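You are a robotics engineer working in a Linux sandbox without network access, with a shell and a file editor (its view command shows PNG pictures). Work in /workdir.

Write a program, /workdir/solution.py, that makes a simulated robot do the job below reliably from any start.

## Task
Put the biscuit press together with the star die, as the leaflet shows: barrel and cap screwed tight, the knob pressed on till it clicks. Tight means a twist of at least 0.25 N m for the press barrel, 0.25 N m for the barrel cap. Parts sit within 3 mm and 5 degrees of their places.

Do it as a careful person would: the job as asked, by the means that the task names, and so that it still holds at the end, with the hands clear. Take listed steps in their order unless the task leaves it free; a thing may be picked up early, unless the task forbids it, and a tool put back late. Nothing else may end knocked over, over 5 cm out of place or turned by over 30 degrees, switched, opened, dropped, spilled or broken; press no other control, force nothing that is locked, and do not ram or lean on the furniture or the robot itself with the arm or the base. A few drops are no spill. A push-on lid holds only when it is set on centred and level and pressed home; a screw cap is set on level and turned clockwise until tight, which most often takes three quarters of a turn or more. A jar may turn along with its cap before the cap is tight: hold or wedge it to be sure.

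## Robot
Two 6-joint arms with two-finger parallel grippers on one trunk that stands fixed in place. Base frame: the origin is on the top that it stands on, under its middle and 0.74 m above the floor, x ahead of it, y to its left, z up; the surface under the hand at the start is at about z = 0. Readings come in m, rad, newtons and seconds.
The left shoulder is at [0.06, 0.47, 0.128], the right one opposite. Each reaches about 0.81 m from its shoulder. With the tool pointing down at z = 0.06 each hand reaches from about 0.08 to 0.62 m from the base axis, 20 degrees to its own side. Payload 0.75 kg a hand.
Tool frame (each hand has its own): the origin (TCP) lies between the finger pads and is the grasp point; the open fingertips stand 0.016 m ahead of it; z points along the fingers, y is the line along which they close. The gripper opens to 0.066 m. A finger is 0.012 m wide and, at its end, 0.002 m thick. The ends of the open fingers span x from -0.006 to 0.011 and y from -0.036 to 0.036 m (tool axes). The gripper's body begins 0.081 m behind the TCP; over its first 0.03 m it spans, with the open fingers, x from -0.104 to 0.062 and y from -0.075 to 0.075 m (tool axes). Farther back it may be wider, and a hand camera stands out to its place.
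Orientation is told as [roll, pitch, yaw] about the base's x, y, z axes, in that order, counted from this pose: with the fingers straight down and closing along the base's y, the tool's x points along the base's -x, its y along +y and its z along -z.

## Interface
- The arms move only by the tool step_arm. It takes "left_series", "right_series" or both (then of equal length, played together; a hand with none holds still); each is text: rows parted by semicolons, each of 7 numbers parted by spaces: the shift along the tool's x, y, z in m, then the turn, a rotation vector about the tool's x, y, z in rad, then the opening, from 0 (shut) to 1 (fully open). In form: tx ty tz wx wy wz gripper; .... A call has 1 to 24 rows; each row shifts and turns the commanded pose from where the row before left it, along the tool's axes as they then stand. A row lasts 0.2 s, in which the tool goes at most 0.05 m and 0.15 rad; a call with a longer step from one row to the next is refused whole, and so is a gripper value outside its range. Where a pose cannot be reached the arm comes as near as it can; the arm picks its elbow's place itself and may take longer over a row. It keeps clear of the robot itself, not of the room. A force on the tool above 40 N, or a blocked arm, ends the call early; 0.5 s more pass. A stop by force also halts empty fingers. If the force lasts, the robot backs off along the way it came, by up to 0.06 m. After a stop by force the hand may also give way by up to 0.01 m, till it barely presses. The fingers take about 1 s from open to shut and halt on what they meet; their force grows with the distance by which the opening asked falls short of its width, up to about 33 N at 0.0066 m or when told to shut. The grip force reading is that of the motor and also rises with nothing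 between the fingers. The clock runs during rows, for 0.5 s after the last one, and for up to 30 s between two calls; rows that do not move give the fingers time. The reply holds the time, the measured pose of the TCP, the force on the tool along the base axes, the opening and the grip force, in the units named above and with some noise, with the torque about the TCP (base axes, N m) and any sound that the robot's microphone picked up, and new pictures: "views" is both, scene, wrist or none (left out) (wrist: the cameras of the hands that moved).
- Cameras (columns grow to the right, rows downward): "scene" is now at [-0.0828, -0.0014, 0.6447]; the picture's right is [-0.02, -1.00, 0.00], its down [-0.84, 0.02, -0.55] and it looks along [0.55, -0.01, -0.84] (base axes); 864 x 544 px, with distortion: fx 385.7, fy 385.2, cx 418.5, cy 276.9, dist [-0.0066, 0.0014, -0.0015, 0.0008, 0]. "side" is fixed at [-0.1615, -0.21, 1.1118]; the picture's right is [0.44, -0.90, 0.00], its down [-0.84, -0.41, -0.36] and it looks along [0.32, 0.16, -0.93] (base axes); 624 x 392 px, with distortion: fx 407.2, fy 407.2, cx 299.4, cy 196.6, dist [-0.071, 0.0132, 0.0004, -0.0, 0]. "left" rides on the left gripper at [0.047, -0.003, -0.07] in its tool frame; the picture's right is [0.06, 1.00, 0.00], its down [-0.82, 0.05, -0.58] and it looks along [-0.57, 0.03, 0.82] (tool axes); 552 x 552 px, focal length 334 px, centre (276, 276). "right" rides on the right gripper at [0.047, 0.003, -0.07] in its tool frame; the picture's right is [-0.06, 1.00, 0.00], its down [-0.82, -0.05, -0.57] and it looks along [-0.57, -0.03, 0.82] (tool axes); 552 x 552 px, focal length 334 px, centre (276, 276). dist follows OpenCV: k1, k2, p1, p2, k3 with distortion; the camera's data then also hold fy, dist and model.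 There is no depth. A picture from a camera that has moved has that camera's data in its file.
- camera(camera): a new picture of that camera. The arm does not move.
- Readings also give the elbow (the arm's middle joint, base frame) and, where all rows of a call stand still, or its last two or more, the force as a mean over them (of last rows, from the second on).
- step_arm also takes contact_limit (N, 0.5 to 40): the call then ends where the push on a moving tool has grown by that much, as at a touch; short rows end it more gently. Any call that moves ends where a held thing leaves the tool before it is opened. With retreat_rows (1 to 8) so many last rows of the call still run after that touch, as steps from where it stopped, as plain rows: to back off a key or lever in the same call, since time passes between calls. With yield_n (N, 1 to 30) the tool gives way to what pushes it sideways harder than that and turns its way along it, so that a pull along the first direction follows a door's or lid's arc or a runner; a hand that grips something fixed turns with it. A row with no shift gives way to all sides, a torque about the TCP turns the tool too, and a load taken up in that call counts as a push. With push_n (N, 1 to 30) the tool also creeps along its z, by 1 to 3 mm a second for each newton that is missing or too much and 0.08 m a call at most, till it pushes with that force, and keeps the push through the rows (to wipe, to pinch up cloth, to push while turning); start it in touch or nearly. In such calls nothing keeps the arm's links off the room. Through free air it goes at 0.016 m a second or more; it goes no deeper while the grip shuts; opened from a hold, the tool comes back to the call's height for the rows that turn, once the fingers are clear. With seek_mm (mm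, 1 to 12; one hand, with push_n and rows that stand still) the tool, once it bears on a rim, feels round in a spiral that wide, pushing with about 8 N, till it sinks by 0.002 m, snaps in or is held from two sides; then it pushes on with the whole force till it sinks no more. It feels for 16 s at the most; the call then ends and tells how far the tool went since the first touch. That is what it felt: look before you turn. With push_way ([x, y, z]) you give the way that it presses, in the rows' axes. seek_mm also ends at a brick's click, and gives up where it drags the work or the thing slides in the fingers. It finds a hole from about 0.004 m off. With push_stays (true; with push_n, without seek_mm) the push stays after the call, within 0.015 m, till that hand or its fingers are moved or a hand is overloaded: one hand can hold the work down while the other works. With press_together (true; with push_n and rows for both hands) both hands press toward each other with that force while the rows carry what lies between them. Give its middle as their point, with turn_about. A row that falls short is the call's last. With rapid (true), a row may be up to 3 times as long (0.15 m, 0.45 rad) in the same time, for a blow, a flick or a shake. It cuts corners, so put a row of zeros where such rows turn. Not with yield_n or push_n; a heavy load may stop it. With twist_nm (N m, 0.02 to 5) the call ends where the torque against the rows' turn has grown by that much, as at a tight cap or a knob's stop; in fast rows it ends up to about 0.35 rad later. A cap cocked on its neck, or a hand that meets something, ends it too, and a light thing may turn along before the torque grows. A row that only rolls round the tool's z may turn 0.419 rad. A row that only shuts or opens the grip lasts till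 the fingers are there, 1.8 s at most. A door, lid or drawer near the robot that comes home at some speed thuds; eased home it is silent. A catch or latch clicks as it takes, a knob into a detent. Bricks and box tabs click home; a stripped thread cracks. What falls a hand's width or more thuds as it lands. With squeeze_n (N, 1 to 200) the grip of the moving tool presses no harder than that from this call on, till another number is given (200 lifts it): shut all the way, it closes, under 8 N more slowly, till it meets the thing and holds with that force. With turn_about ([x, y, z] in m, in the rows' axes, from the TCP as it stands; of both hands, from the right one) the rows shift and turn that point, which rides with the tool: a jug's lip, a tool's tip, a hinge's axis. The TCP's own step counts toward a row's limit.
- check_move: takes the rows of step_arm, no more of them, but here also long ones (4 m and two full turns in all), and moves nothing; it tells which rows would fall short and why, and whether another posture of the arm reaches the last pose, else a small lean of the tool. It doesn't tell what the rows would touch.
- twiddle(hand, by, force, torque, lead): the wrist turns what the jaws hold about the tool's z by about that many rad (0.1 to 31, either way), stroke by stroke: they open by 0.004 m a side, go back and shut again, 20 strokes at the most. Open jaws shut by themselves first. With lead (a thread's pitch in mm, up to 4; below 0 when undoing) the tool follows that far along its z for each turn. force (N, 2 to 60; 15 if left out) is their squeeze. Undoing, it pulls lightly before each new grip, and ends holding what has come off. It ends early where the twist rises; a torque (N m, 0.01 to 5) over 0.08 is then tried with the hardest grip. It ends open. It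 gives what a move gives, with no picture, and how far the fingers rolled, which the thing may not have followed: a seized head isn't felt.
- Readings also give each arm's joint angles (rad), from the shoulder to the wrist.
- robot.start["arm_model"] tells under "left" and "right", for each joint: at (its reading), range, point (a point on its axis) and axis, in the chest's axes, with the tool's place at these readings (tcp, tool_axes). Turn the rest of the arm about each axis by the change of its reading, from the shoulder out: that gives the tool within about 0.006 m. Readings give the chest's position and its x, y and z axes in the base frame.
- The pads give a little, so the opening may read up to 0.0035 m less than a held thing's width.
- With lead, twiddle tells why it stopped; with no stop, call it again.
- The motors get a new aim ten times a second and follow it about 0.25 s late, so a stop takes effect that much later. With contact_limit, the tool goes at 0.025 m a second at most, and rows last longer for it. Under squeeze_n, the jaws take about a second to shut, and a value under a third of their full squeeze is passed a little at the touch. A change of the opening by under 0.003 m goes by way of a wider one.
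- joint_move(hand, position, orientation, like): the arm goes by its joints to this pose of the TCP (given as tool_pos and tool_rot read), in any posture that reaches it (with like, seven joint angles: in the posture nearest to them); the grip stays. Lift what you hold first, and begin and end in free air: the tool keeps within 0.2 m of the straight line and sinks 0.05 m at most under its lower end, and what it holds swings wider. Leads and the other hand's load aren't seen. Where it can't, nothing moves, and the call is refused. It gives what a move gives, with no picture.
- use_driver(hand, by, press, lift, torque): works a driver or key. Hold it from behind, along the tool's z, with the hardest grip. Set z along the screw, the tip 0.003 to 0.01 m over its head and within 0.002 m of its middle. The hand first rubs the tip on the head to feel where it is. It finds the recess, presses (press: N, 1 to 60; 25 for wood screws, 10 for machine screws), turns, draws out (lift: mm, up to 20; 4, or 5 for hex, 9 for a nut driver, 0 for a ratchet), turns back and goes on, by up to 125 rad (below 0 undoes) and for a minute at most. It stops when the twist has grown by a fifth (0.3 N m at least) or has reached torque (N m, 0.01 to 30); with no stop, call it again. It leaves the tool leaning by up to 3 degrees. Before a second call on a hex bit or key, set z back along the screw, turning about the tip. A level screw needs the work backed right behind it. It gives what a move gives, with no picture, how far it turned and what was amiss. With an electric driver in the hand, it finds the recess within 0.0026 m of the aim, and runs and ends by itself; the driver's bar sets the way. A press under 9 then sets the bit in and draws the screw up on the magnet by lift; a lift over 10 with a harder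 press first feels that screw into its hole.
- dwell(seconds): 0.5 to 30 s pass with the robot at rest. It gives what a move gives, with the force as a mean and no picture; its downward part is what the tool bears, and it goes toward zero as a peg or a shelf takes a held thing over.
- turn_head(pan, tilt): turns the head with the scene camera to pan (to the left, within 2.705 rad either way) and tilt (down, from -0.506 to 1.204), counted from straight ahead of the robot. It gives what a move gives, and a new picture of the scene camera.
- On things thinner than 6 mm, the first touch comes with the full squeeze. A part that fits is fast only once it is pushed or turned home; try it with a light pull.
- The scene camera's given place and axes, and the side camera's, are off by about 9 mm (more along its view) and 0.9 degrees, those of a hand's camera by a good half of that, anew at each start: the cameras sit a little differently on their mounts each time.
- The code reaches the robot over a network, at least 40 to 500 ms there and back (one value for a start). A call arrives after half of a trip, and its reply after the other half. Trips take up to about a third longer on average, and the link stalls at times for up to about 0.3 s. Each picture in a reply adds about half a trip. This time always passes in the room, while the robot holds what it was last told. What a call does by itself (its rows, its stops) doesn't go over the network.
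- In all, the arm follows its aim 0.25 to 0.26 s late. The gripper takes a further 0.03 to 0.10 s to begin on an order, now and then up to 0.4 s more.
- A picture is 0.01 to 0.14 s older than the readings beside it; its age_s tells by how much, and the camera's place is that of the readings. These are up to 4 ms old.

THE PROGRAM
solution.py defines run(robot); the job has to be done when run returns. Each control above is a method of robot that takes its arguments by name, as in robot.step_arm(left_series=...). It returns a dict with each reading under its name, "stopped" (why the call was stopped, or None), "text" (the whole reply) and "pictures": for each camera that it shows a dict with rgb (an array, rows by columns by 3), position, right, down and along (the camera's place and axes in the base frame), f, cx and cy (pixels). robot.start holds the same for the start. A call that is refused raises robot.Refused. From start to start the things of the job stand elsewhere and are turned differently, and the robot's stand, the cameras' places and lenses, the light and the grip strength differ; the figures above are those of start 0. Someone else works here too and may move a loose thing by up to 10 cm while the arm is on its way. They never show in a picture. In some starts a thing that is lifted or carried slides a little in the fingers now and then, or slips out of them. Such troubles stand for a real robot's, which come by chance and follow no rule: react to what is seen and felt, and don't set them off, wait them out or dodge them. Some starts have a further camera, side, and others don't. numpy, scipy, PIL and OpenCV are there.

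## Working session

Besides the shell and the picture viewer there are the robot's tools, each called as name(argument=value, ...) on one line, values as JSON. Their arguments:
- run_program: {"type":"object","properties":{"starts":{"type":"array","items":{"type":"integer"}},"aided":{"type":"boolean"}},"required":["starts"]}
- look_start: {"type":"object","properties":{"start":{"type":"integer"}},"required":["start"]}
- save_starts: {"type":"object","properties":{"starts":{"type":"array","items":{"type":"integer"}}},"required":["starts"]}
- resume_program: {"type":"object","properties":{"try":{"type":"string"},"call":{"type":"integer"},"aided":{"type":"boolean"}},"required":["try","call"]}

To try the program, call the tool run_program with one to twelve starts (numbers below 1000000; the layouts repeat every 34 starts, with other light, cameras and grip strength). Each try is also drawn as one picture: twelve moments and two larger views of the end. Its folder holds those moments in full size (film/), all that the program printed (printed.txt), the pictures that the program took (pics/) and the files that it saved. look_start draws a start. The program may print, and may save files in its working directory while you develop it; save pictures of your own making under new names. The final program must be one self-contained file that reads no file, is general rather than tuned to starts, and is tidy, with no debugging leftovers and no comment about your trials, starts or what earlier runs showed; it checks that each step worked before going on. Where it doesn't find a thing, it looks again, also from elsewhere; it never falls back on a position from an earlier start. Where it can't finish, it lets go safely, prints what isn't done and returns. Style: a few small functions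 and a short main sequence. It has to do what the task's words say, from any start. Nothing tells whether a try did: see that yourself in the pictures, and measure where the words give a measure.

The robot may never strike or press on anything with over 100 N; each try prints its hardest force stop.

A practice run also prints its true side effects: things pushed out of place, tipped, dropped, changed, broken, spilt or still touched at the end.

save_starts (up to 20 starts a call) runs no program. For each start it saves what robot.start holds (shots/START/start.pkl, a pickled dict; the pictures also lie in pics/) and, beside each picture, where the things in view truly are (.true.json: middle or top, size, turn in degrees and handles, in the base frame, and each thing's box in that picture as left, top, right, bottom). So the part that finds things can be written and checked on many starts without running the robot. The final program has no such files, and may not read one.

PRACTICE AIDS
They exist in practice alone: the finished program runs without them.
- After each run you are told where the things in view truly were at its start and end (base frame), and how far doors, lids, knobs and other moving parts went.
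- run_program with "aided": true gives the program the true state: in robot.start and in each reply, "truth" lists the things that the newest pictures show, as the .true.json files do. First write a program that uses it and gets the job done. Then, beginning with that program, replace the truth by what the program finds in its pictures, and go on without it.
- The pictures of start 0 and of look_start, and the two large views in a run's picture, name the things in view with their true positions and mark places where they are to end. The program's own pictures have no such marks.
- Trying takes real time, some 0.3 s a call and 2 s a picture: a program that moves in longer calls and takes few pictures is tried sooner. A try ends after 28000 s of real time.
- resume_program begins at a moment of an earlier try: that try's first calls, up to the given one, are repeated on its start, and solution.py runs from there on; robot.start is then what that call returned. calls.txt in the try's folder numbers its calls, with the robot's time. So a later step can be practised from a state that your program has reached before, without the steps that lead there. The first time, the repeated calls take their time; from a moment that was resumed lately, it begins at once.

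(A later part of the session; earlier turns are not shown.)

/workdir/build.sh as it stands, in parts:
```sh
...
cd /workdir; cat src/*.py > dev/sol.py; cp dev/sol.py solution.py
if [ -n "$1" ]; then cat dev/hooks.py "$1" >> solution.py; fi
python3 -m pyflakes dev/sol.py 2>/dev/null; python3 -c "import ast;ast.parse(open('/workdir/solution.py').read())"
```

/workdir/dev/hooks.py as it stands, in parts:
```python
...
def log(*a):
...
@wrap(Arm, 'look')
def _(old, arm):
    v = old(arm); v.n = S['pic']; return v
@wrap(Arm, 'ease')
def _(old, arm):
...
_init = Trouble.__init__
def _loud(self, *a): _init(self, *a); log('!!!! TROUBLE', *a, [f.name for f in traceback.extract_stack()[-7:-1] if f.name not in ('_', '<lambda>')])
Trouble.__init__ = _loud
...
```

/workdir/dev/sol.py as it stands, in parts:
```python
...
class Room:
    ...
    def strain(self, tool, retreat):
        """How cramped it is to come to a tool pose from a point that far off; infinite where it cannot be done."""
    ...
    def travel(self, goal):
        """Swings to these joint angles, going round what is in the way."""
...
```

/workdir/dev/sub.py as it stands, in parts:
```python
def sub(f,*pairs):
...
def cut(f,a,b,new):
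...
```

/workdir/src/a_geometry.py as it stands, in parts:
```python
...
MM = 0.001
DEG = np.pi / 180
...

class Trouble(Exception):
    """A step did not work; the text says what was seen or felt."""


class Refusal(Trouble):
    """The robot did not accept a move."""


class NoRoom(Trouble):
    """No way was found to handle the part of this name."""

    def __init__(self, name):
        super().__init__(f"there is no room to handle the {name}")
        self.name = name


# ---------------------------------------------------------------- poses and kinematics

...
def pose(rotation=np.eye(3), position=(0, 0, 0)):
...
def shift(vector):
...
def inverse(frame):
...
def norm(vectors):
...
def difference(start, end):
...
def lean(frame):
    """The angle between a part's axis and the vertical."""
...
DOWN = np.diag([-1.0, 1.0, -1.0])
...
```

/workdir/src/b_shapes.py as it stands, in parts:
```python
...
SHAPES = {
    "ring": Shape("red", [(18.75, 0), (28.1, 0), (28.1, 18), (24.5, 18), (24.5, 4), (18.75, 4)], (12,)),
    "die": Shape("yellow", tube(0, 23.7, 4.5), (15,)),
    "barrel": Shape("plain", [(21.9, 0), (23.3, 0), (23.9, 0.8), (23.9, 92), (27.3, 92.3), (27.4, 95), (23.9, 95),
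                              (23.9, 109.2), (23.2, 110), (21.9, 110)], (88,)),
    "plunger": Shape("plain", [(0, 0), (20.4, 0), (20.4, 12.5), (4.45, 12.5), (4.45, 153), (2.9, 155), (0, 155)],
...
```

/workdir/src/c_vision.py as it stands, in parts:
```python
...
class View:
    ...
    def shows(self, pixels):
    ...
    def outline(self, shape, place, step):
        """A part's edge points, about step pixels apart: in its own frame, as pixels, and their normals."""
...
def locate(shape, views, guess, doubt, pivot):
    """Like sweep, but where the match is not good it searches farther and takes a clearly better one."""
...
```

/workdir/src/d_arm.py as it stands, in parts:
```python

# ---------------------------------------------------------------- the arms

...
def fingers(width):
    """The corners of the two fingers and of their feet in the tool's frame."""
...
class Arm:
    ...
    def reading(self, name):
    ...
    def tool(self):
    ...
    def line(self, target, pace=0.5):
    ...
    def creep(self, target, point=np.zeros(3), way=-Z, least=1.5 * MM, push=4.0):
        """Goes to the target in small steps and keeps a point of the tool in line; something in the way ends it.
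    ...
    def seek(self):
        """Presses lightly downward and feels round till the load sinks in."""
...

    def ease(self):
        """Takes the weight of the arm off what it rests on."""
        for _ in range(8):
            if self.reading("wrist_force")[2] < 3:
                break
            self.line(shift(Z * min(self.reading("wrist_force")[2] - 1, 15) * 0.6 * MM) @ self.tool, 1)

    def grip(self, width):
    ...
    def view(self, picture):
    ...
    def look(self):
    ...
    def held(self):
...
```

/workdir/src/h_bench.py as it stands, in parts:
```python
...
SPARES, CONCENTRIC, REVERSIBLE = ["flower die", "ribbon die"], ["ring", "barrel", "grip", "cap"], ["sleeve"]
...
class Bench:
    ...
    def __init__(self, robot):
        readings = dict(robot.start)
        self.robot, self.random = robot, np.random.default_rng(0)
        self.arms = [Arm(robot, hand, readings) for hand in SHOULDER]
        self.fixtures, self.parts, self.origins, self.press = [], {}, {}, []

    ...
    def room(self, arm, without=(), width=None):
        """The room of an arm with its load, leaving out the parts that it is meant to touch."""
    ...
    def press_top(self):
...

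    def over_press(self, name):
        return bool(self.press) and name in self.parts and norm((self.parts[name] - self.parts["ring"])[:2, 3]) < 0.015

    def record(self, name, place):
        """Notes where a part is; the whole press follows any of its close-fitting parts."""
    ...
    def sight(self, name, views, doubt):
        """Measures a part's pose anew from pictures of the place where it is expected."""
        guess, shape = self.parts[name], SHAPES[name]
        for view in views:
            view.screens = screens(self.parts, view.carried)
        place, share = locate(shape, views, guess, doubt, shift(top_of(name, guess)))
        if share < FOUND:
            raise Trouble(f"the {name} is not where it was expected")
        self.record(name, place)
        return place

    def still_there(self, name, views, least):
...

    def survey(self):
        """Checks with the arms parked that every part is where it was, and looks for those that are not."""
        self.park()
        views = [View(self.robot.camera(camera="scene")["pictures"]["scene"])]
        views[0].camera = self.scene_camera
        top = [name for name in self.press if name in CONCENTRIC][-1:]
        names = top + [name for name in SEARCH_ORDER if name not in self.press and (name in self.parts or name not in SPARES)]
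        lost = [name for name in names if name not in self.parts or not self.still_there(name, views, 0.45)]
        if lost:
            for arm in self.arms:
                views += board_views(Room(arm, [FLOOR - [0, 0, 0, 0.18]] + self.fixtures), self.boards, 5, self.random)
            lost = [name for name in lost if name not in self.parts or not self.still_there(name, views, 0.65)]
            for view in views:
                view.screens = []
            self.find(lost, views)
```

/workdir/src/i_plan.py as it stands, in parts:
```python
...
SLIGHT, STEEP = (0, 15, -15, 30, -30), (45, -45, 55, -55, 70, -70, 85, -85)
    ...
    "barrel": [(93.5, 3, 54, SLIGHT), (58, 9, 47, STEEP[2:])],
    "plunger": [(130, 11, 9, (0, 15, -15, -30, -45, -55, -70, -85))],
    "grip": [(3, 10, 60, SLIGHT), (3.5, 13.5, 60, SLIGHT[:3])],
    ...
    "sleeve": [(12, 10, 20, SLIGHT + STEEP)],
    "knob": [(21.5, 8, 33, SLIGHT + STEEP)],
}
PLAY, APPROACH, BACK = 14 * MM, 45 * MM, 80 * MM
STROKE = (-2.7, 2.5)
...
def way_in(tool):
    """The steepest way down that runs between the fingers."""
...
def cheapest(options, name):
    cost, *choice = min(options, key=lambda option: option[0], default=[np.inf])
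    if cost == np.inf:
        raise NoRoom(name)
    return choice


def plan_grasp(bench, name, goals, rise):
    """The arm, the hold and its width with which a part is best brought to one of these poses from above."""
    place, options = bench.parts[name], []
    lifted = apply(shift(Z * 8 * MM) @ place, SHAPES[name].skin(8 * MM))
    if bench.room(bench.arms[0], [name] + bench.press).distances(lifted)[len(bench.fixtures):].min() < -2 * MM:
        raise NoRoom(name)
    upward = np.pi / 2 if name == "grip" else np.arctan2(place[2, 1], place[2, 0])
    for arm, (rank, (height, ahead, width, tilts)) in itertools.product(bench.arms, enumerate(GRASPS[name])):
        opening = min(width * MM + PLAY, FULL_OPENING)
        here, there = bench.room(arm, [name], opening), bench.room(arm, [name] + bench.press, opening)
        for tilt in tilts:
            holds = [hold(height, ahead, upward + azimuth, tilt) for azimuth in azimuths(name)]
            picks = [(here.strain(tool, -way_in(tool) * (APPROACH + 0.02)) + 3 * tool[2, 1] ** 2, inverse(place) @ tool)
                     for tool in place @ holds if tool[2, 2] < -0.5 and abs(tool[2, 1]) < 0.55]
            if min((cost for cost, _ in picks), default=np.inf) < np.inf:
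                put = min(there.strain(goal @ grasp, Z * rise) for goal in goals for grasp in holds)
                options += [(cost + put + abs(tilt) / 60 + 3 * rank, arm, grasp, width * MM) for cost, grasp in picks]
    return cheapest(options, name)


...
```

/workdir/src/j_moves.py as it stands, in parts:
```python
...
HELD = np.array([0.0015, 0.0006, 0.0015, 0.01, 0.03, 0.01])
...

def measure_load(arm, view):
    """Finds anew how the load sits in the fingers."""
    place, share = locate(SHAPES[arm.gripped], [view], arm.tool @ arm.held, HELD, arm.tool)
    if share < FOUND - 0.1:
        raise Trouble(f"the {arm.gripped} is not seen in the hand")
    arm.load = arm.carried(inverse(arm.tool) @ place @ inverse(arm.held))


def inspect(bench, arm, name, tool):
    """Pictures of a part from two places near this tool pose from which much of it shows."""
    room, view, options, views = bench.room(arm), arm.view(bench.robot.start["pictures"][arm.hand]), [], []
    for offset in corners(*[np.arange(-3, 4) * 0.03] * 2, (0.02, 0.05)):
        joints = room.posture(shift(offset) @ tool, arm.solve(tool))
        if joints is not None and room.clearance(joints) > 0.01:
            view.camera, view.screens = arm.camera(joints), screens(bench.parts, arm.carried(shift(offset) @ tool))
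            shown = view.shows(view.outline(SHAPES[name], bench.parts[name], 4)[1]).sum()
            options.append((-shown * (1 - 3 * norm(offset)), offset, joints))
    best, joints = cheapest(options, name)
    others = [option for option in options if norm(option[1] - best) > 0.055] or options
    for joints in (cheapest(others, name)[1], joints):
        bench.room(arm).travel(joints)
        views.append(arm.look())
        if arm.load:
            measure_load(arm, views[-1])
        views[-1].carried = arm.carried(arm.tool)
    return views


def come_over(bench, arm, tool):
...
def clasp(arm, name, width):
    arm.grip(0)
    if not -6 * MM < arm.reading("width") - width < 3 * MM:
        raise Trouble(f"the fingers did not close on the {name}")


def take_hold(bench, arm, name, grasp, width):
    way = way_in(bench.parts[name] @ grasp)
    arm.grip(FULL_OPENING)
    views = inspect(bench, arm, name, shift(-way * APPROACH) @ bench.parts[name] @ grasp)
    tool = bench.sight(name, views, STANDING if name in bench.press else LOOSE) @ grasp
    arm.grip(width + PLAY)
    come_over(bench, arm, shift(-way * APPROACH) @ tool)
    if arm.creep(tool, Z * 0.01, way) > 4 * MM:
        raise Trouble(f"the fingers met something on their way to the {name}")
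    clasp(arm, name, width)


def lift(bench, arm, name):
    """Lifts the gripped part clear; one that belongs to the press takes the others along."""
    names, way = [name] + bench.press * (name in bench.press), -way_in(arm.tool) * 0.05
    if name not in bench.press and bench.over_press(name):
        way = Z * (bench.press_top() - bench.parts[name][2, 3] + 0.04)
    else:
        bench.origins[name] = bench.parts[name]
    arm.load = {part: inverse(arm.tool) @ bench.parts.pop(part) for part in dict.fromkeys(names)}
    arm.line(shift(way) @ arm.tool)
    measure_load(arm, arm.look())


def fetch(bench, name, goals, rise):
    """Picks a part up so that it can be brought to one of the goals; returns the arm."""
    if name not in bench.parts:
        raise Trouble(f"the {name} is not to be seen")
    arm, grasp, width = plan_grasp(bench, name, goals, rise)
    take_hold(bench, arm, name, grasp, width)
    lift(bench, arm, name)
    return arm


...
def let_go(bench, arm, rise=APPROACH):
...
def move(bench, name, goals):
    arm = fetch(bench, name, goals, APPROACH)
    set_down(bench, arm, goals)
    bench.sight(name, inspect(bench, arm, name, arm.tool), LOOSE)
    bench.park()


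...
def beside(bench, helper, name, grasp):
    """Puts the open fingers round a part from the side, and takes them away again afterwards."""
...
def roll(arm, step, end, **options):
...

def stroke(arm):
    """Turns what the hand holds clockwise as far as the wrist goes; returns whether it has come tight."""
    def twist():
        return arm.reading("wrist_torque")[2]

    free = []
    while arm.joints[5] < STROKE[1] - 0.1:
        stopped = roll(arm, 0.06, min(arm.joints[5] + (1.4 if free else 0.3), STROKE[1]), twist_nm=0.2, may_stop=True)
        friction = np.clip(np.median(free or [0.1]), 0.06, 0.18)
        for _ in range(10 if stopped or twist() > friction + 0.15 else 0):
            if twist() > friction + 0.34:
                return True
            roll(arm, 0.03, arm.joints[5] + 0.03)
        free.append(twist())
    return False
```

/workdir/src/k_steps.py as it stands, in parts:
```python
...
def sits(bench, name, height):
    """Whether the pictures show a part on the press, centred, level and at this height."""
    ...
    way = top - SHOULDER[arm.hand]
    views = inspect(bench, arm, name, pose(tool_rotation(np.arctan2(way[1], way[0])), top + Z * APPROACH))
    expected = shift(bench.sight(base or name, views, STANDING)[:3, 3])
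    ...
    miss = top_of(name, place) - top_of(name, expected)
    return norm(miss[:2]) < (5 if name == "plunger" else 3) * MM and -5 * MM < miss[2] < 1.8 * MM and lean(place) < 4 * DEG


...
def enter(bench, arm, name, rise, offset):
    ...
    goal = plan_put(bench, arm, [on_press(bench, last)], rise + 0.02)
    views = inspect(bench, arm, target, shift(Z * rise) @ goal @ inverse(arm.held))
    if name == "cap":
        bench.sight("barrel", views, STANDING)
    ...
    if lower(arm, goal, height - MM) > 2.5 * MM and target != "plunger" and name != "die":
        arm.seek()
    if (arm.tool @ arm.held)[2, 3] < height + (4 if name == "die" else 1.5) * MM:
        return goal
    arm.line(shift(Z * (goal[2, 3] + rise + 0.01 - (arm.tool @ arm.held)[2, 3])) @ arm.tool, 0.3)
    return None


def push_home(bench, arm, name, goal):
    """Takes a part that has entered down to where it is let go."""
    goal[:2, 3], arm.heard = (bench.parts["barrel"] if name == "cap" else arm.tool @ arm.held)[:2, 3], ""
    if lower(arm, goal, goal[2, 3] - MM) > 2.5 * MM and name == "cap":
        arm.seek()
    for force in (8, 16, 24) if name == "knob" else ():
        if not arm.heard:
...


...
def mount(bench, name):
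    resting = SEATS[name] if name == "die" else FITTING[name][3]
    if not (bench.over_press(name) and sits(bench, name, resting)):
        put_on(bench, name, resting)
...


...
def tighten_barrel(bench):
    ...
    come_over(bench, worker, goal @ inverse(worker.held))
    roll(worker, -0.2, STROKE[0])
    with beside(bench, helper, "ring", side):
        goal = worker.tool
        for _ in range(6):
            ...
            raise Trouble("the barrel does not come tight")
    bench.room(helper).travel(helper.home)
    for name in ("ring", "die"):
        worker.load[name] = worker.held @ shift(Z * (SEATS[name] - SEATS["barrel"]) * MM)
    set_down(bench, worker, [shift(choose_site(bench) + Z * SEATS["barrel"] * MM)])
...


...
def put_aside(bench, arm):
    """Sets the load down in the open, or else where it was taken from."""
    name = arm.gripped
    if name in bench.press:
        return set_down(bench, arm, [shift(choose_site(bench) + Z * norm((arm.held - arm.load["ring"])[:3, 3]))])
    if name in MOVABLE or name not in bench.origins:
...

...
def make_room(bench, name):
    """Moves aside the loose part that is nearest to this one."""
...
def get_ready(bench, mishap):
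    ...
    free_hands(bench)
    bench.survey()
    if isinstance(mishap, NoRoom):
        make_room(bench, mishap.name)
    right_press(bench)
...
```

```bash
cd /workdir && python3 - <<'E'
import sys; sys.path.insert(0, 'dev')
from sub import *
cut('src/a_geometry.py', 'class Trouble', '# ------', '''class Trouble(Exception):
    """A step did not work; the text says what was seen or felt, and part names the part that it concerns."""

    def __init__(self, text, part=None):
        super().__init__(text)
        self.part = part


class Refusal(Trouble):
    """The robot did not accept a move."""


class NoRoom(Trouble):
    """No way was found to handle a part."""


''')
sub('src/i_plan.py', 'raise NoRoom(name)\n    return choice', 'raise NoRoom(f"there is no room to handle the {name}", name)\n    return choice',
    '        raise NoRoom(name)\n    upward', '        raise NoRoom(f"something lies on the {name}", name)\n    upward',
    '''    "plunger": [(130, 11, 9, (0, 15, -15, -30, -45, -55, -70, -85))],''', '''    "plunger": [(130, 11, 9, (0, 15, -15, -55, -70, -85)), (130, 11, 9, (-30, -45))],''',
    '''    "knob": [(21.5, 8, 33, SLIGHT + STEEP)],''', '''    "knob": [(21.5, 8, 33, (15, 30)), (21.5, 8, 33, SLIGHT + STEEP), (7, 8, 23, (135, -135))],''',
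    'abs(tilt) / 60 + 3 * rank', 'abs(tilt) / 60 + rank',
    '''            picks = [(here.strain(tool, -way_in(tool) * (APPROACH + 0.02)) + 3 * tool[2, 1] ** 2, inverse(place) @ tool)
''', '''            picks = [(here.strain(tool, -way_in(tool) * (APPROACH + 0.02)) + drawback(bench, tool), inverse(place) @ tool)
''',
    '''def plan_grasp(''', '''def drawback(bench, tool):
    """What speaks against a grasp: one finger lower than the other, and that a like one has failed."""
    return 3 * tool[2, 1] ** 2 + 3 * sum(norm(difference(tool, other) * [20, 20, 20, 1, 1, 1]) < 0.7 for other in bench.failed)


def plan_grasp(''')
sub('src/h_bench.py', 'self.fixtures, self.parts, self.origins, self.press = [], {}, {}, []', 'self.fixtures, self.parts, self.origins, self.press, self.failed = [], {}, {}, [], []',
    'raise Trouble(f"the {name} is not where it was expected")', 'raise Trouble(f"the {name} is not where it was expected", name)',
    'def survey(self):', 'def survey(self, suspect):',
    'if name not in self.parts or not self.still_there(name, views, 0.45)]', 'if name not in self.parts or name == suspect or not self.still_there(name, views, 0.45)]')
sub('src/j_moves.py', '''def measure_load(arm, view):
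    """Finds anew how the load sits in the fingers."""
    place, share = locate(SHAPES[arm.gripped], [view], arm.tool @ arm.held, HELD, arm.tool)
''', '''def measure_load(arm, view):
    """Finds anew how the load sits in the fingers, where it may have slid and turned."""
    place, share = locate(SHAPES[arm.gripped], [view], arm.tool @ arm.held, HELD, arm.tool @ shift(Z * 8 * MM))
''',
'''def inspect(bench, arm, name, tool):
    """Pictures of a part from two places near this tool pose from which much of it shows."""''',
'''def inspect(bench, arm, names, tool):
    """Pictures of these parts from two places near this tool pose from which much of them shows."""''',
'''            shown = view.shows(view.outline(SHAPES[name], bench.parts[name], 4)[1]).sum()
            options.append((-shown * (1 - 3 * norm(offset)), offset, joints))
    best, joints = cheapest(options, name)
''', '''            shown = [view.shows(view.outline(SHAPES[name], bench.parts[name], 4)[1]).sum() for name in names]
            options.append((-np.prod(shown) ** (1 / len(names)) * (1 - 3 * norm(offset)), offset, joints))
    best, joints = cheapest(options, names[0])
''', 'cheapest(others, name)[1]', 'cheapest(others, names[0])[1]',
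'views = inspect(bench, arm, name, shift(-way', 'views = inspect(bench, arm, [name], shift(-way',
'inspect(bench, arm, name, arm.tool)', 'inspect(bench, arm, [name], arm.tool)',
'''    arm.grip(width + PLAY)
    come_over(bench, arm, shift(-way * APPROACH) @ tool)
    if arm.creep(tool, Z * 0.01, way) > 4 * MM:
        raise Trouble(f"the fingers met something on their way to the {name}")
    clasp(arm, name, width)
''', '''    arm.grip(width + PLAY)
    come_over(bench, arm, shift(-way * APPROACH) @ tool)
    if arm.creep(tool, Z * 0.01, way) > 4 * MM:
        raise Trouble(f"the fingers did not get to the {name}", name)
    arm.ease(9)
    clasp(arm, name, width)
''',
'''raise Trouble(f"the fingers did not close on the {name}")''', '''raise Trouble(f"the fingers did not close on the {name}", name)''',
'''    take_hold(bench, arm, name, grasp, width)
    lift(bench, arm, name)
    return arm
''', '''    bench.failed.append(bench.parts[name] @ grasp)
    take_hold(bench, arm, name, grasp, width)
    lift(bench, arm, name)
    bench.failed.pop()
    return arm
''')
cut('src/j_moves.py', 'def lift(', 'def fetch(', '''def withdraw(bench, arm):
    """Lifts a part that is over the press straight up till it is clear of it."""
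    place = arm.tool @ arm.held
    if arm.gripped not in bench.press and bench.over_press(place):
        arm.line(shift(Z * max(bench.press_top() + 0.03 - place[2, 3], 0)) @ arm.tool, 0.3)


def lift(bench, arm, name):
    """Lifts the gripped part clear; one that belongs to the press takes the others along."""
    names, place = [name] + bench.press * (name in bench.press), bench.parts[name]
    arm.load = {part: inverse(arm.tool) @ bench.parts.pop(part) for part in dict.fromkeys(names)}
    if bench.over_press(place):
        withdraw(bench, arm)
    else:
        bench.origins[name] = place
        arm.line(shift(-way_in(arm.tool) * 0.05) @ arm.tool)
    measure_load(arm, arm.look())


''')
sub('src/j_moves.py', '    if arm.gripped not in bench.press and bench.over_press(place):', '    if bench.over_press(place):',
'''def stroke(arm):''', '''def check_straight(arm):
    """Makes sure that the load still has its axis along the one about which the wrist turns."""
    measure_load(arm, arm.look())
    if lean(arm.held @ pose(DOWN)) > 3.5 * DEG or norm(arm.held[:2, 3]) > 8 * MM:
        raise Trouble(f"the {arm.gripped} has slid in the fingers")


def stroke(arm):''')
sub('src/h_bench.py', '''    def over_press(self, name):
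        return bool(self.press) and name in self.parts and norm((self.parts[name] - self.parts["ring"])[:2, 3]) < 0.015
''', '''    def over_press(self, place):
        return bool(self.press) and "ring" in self.parts and norm((place - self.parts["ring"])[:2, 3]) < 0.02
''')
sub('src/d_arm.py', '''    def ease(self):
        """Takes the weight of the arm off what it rests on."""
        for _ in range(8):
            if self.reading("wrist_force")[2] < 3:''', '''    def ease(self, bearable=3):
        """Takes the weight of the arm off what it rests on."""
        for _ in range(8):
            if self.reading("wrist_force")[2] < bearable:''')
sub('src/k_steps.py', '''    views = inspect(bench, arm, name, pose(tool_rotation''', '''    views = inspect(bench, arm, [name, base or name], pose(tool_rotation''',
'''    return norm(miss[:2]) < (5 if name == "plunger" else 3) * MM and -5 * MM < miss[2] < 1.8 * MM and lean(place) < 4 * DEG
''', '''    centred, upright = norm(miss[:2]) < (5 if name == "plunger" else 3) * MM, lean(place) < (9 if name == "die" else 4) * DEG
    return centred and upright and -5 * MM < miss[2] < 1.8 * MM
''',
'''    views = inspect(bench, arm, target, shift(Z * rise) @ goal @ inverse(arm.held))
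    if name == "cap":''', '''    views = inspect(bench, arm, [target] + ["barrel"] * (name == "cap"), shift(Z * rise) @ goal @ inverse(arm.held))
    if name == "cap":''',
'''        arm.seek()
    if (arm.tool @ arm.held)[2, 3] < height + (4 if name == "die" else 1.5) * MM:
        return goal
    arm.line(shift(Z * (goal[2, 3] + rise + 0.01 - (arm.tool @ arm.held)[2, 3])) @ arm.tool, 0.3)
    return None
''', '''        arm.seek()
        measure_load(arm, arm.look())
    place = arm.tool @ arm.held
    if place[2, 3] < height + (4 if name == "die" else 1.5) * MM and lean(place) < 5 * DEG:
        return goal
    withdraw(bench, arm)
    return None
''',
'''        push_home(bench, arm, name, goal)
    let_go(bench, arm)
''', '''        push_home(bench, arm, name, goal)
    if name in CONCENTRIC:
        bench.record("ring", shift([*(arm.tool @ arm.held)[:2, 3], bench.parts["ring"][2, 3]]))
    let_go(bench, arm)
''',
'if not (bench.over_press(name) and sits(', 'if not (name in bench.parts and bench.over_press(bench.parts[name]) and sits(',
'''    roll(worker, -0.2, STROKE[0])
    with beside(''', '''    roll(worker, -0.2, STROKE[0])
    check_straight(worker)
    with beside(''',
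'''    bench.room(helper).travel(helper.home)
    for name in ("ring", "die"):''', '''    bench.room(helper).travel(helper.home)
    check_straight(worker)
    for name in ("ring", "die"):''',
'''    name = arm.gripped
    if name in bench.press:''', '''    name = arm.gripped
    withdraw(bench, arm)
    if name in bench.press:''',
'''    bench.survey()
    if isinstance(mishap, NoRoom):
        make_room(bench, mishap.name)''', '''    bench.survey(mishap and mishap.part)
    if isinstance(mishap, NoRoom):
        make_room(bench, mishap.part)''')
sub('dev/hooks.py', '''def _(old, arm):
    f, z = arm.reading('wrist_force')[2], arm.tool[2, 3]; old(arm)
    if f >= 3:''', '''def _(old, arm, b=3):
    f, z = arm.reading('wrist_force')[2], arm.tool[2, 3]; old(arm, b)
    if f >= b:''', "log('!!!! TROUBLE', *a, [", "log('!!!! TROUBLE', a[0], [")
E
./build.sh; grep -n "over_press\|\.name\b" src/*.py; cat dev/mock.py
```

```text
src/h_bench.py:93:    def over_press(self, place):
src/j_moves.py:66:    if bench.over_press(place):
src/j_moves.py:74:    if bench.over_press(place):
src/k_steps.py:93:    if not (name in bench.parts and bench.over_press(bench.parts[name]) and sits(bench, name, resting)):
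import sys,time,pickle;sys.path[:0]=['/workdir/dev','/workdir']
import sol;from sol import *
from lay import truth
from off import NAMES
np.set_printoptions(precision=2,suppress=True,linewidth=200)
START=pickle.load(open('/workdir/shots/0/start.pkl','rb'))
class R:
    class Refused(Exception):pass
    def __init__(s):
        s.q={h:joints_for(h,pose(DOWN,SHOULDER[h]+[.22,0,.17])) for h in SHOULDER};s.w={h:.066 for h in SHOULDER};s.n=0;s.pics=0;s.start={**s.rep(),'pictures':START['pictures']}
    def rep(s):
        s.n+=1;d={'stopped':None,'heard':'snap'}
        for h in SHOULDER: d.update({h+'_joint angles':np.insert(s.q[h]*JOINT_SIGNS[h],2,0),h+'_tool_pos':tool_pose(h,s.q[h])[:3,3],h+'_width':s.w[h],h+'_wrist_force':[0,0,0],h+'_wrist_torque':[0,0,0]})
        return d
    def joint_move(s,hand,position,orientation,like): s.q[hand]=np.delete(like,2)*JOINT_SIGNS[hand];return s.rep()
    def dwell(s,seconds):return s.rep()
    def camera(s,camera):s.pics+=1;return {'pictures':START['pictures']}
    def step_arm(s,**a):
        for h in SHOULDER:
            for r in a[h+'_series'].split(';') if h+'_series' in a else ():
                r=np.array(r.split(),float);T=tool_pose(h,s.q[h])@nudge(r[:6]);s.q[h]=joints_for(h,T,s.q[h])
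                if not usable(s.q[h]) and not getattr(s,'warned',0): print('   OUT OF RANGE',s.q[h]);s.warned=1
                if r[6]>0:s.w[h]=r[6]*.066
        return s.rep()
sol.locate=lambda shape,views,guess,doubt,pivot=None:(guess,.9)
def clasp(arm,name,width): arm.robot.w[arm.hand]=width-.002;arm.grip(0)
sol.clasp=clasp
def stroke(arm):
    sol.roll(arm,.06,1.0)
    if not arm.load: B.parts['cap']=on_press(B,109.5)
    return True
sol.stroke=stroke
Bench.survey=Bench.park
Bench.find=lambda *a:None
_pg=sol.plan_grasp
def pg(b,name,goals,rise):
    arm,g,w=_pg(b,name,goals,rise);T=b.parts[name]@g;q=arm.solve(T)
    LOG.append('%s:%s t%d c%.0f'%(name,arm.hand[0],round(np.arcsin(-g[2,0])/DEG),1e3*np.sort(b.room(arm,[name],min(.066,w+PLAY)).gaps(q))[1]));return arm,g,w
sol.plan_grasp=pg
_pt=sol.plan_turning
def pt(*a):
    r=_pt(*a);LOG.append('TURN '+r[0].hand[0]);return r
sol.plan_turning=pt
_tr=Room.travel
def tr(room,goal):
    try: _tr(room,goal)
    except Trouble:
        if goal is not None: print('\n  start',room.arm.joints,room.gaps(room.arm.joints).min(),'goal',goal,room.gaps(goal).min(),room.gaps(goal).argmin(),len(B.fixtures));pickle.dump((room.planes,room.firsts,room.points,room.needs,room.arm.hand,room.arm.joints,goal),open('/workdir/dev/trv.pkl','wb'))
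        raise
Room.travel=tr
_rt=Room.route
def rt(room,a,b,m):
    p=_rt(room,a,b,m)
    if p and (m<.01 or len(p)>3 or min(room.clearance(a),room.clearance(b))<0): LOG.append('[m%d n%d %.0f %.0f %s]'%(m*1e3,len(p),room.clearance(a)*1e3,room.clearance(b)*1e3,sys._getframe(3).f_code.co_name))
    return p
Room.route=rt
for k in sys.argv[1:]:
    sign=-1 if k[0]=='-' else 1;T=truth(abs(int(k)));r=R();B=Bench(r);LOG=[];t0=time.time()
    if 'barrel board' not in T: T['barrel board']={'centre':np.array(T['die board']['centre'])+[0,.405,0],'yaw':T['die board']['yaw']}
    if 'die board' not in T: T['die board']={'centre':np.array(T['barrel board']['centre'])-[0,.405,0],'yaw':T['barrel board']['yaw']}
    boards=np.array([[*T[n]['centre'][:2],(T[n]['yaw']+90)*DEG] for n in('die board','barrel board')])
    t=T.get('press leaflet',{'centre':[boards[0,0]+.24,boards[:,1].mean()+.02],'yaw':-90});L=level(*t['centre'][:2],(t['yaw']+90)*DEG)@shift([-.0965,0,0])
    sol.calibrate=lambda *a:(boards,[View(START['pictures']['scene'])]);sol.find_leaflet=lambda *a:(L,1)
    B.set_up()
    for n,m in NAMES.items():
        if n in T:
            t=T[n];Q=turn(Z*(t['yaw']+sign*90)*DEG)@turn(Y*t['tilt']*DEG);B.parts[m]=either_way(m,pose(Q,t['centre']-Q@SHAPES[m].middle))
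        else: print(k,'no truth',n)
    print(k,'site',choose_site(B)*1e3,end=' ')
    try:
        for s in STEPS[1:]: attempt(B,*s[1:])
    except Trouble as e: print('FAILED',s[0],e)
    print(' | '.join(LOG),'calls',r.n,'pics',r.pics,'cpu %.0f'%(time.time()-t0),flush=True)
```

```bash
cd /workdir && ls && ls dev src && wc -l src/* && cat build.sh && cat dev/mock.py
```

```text
build.sh
dev
lay.py
mont.py
pics
runs
shots
solution.py
src
start0
v
dev:
H.pkl
Hcap.pkl
__pycache__
ba.py
boardfit.py
cal.pkl
cal0.py
ck.py
d1.py
e1.py
e10.py
e11.py
e12.py
e13.py
e14.py
e15.py
e2.py
e3.py
e4.py
e5.py
e6.py
e7.py
e7b.py
e8.py
e9.py
fit0.pkl
fit12.pkl
fit9.pkl
geo.py
grip.py
hooks.py
hooks_old.py
kin.py
m1.txt
m2.txt
mock.py
mock.txt
none.py
o1
o2
off.py
p5.py
p7.py
p8.py
p9.py
plot.py
prof.py
ref.py
resume.txt
rp.py
sol.py
stats.py
sub.py
sum.sh
t1.py
t10.py
t11.py
t2.py
t3.py
t4.py
t5.py
t6.py
t7.py
t8.py
t9.py
trv.pkl
zoom.py

src:
a_geometry.py
b_shapes.py
c_vision.py
d_arm.py
e_room.py
f_calibrate.py
g_survey.py
h_bench.py
i_plan.py
j_moves.py
k_steps.py
  162 src/a_geometry.py
  110 src/b_shapes.py
  176 src/c_vision.py
  188 src/d_arm.py
  100 src/e_room.py
  135 src/f_calibrate.py
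   77 src/g_survey.py
  157 src/h_bench.py
  134 src/i_plan.py
  190 src/j_moves.py
  244 src/k_steps.py
 1673 total
#!/bin/bash
# build.sh [devtail]  -> solution.py ; dev/sol.py is the importable copy
cd /workdir; cat src/*.py > dev/sol.py; cp dev/sol.py solution.py
if [ -n "$1" ]; then cat dev/hooks.py "$1" >> solution.py; fi
python3 -m pyflakes dev/sol.py 2>/dev/null; python3 -c "import ast;ast.parse(open('/workdir/solution.py').read())"
import sys,time,pickle;sys.path[:0]=['/workdir/dev','/workdir']
import sol;from sol import *
from lay import truth
from off import NAMES
np.set_printoptions(precision=2,suppress=True,linewidth=200)
START=pickle.load(open('/workdir/shots/0/start.pkl','rb'))
class R:
    class Refused(Exception):pass
    def __init__(s):
        s.q={h:joints_for(h,pose(DOWN,SHOULDER[h]+[.22,0,.17])) for h in SHOULDER};s.w={h:.066 for h in SHOULDER};s.n=0;s.pics=0;s.start={**s.rep(),'pictures':START['pictures']}
    def rep(s):
        s.n+=1;d={'stopped':None,'heard':'snap'}
        for h in SHOULDER: d.update({h+'_joint angles':np.insert(s.q[h]*JOINT_SIGNS[h],2,0),h+'_tool_pos':tool_pose(h,s.q[h])[:3,3],h+'_width':s.w[h],h+'_wrist_force':[0,0,0],h+'_wrist_torque':[0,0,0]})
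        return d
    def joint_move(s,hand,position,orientation,like): s.q[hand]=np.delete(like,2)*JOINT_SIGNS[hand];return s.rep()
    def dwell(s,seconds):return s.rep()
    def camera(s,camera):s.pics+=1;return {'pictures':START['pictures']}
    def step_arm(s,**a):
        for h in SHOULDER:
            for r in a[h+'_series'].split(';') if h+'_series' in a else ():
                r=np.array(r.split(),float);T=tool_pose(h,s.q[h])@nudge(r[:6]);s.q[h]=joints_for(h,T,s.q[h])
                if not usable(s.q[h]) and not getattr(s,'warned',0): print('   OUT OF RANGE',s.q[h]);s.warned=1
                if r[6]>0:s.w[h]=r[6]*.066
        return s.rep()
sol.locate=lambda shape,views,guess,doubt,pivot=None:(guess,.9)
def clasp(arm,name,width): arm.robot.w[arm.hand]=width-.002;arm.grip(0)
sol.clasp=clasp
def stroke(arm):
    sol.roll(arm,.06,1.0)
    if not arm.load: B.parts['cap']=on_press(B,109.5)
    return True
sol.stroke=stroke
Bench.survey=Bench.park
Bench.find=lambda *a:None
_pg=sol.plan_grasp
def pg(b,name,goals,rise):
    arm,g,w=_pg(b,name,goals,rise);T=b.parts[name]@g;q=arm.solve(T)
    LOG.append('%s:%s t%d c%.0f'%(name,arm.hand[0],round(np.arcsin(-g[2,0])/DEG),1e3*np.sort(b.room(arm,[name],min(.066,w+PLAY)).gaps(q))[1]));return arm,g,w
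sol.plan_grasp=pg
_pt=sol.plan_turning
def pt(*a):
    r=_pt(*a);LOG.append('TURN '+r[0].hand[0]);return r
sol.plan_turning=pt
_tr=Room.travel
def tr(room,goal):
    try: _tr(room,goal)
    except Trouble:
        if goal is not None: print('\n  start',room.arm.joints,room.gaps(room.arm.joints).min(),'goal',goal,room.gaps(goal).min(),room.gaps(goal).argmin(),len(B.fixtures));pickle.dump((room.planes,room.firsts,room.points,room.needs,room.arm.hand,room.arm.joints,goal),open('/workdir/dev/trv.pkl','wb'))
        raise
Room.travel=tr
_rt=Room.route
def rt(room,a,b,m):
    p=_rt(room,a,b,m)
    if p and (m<.01 or len(p)>3 or min(room.clearance(a),room.clearance(b))<0): LOG.append('[m%d n%d %.0f %.0f %s]'%(m*1e3,len(p),room.clearance(a)*1e3,room.clearance(b)*1e3,sys._getframe(3).f_code.co_name))
    return p
Room.route=rt
for k in sys.argv[1:]:
    sign=-1 if k[0]=='-' else 1;T=truth(abs(int(k)));r=R();B=Bench(r);LOG=[];t0=time.time()
    if 'barrel board' not in T: T['barrel board']={'centre':np.array(T['die board']['centre'])+[0,.405,0],'yaw':T['die board']['yaw']}
    if 'die board' not in T: T['die board']={'centre':np.array(T['barrel board']['centre'])-[0,.405,0],'yaw':T['barrel board']['yaw']}
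    boards=np.array([[*T[n]['centre'][:2],(T[n]['yaw']+90)*DEG] for n in('die board','barrel board')])
    t=T.get('press leaflet',{'centre':[boards[0,0]+.24,boards[:,1].mean()+.02],'yaw':-90});L=level(*t['centre'][:2],(t['yaw']+90)*DEG)@shift([-.0965,0,0])
    sol.calibrate=lambda *a:(boards,[View(START['pictures']['scene'])]);sol.find_leaflet=lambda *a:(L,1)
    B.set_up()
    for n,m in NAMES.items():
        if n in T:
            t=T[n];Q=turn(Z*(t['yaw']+sign*90)*DEG)@turn(Y*t['tilt']*DEG);B.parts[m]=either_way(m,pose(Q,t['centre']-Q@SHAPES[m].middle))
        else: print(k,'no truth',n)
    print(k,'site',choose_site(B)*1e3,end=' ')
    try:
        for s in STEPS[1:]: attempt(B,*s[1:])
    except Trouble as e: print('FAILED',s[0],e)
    print(' | '.join(LOG),'calls',r.n,'pics',r.pics,'cpu %.0f'%(time.time()-t0),flush=True)
```

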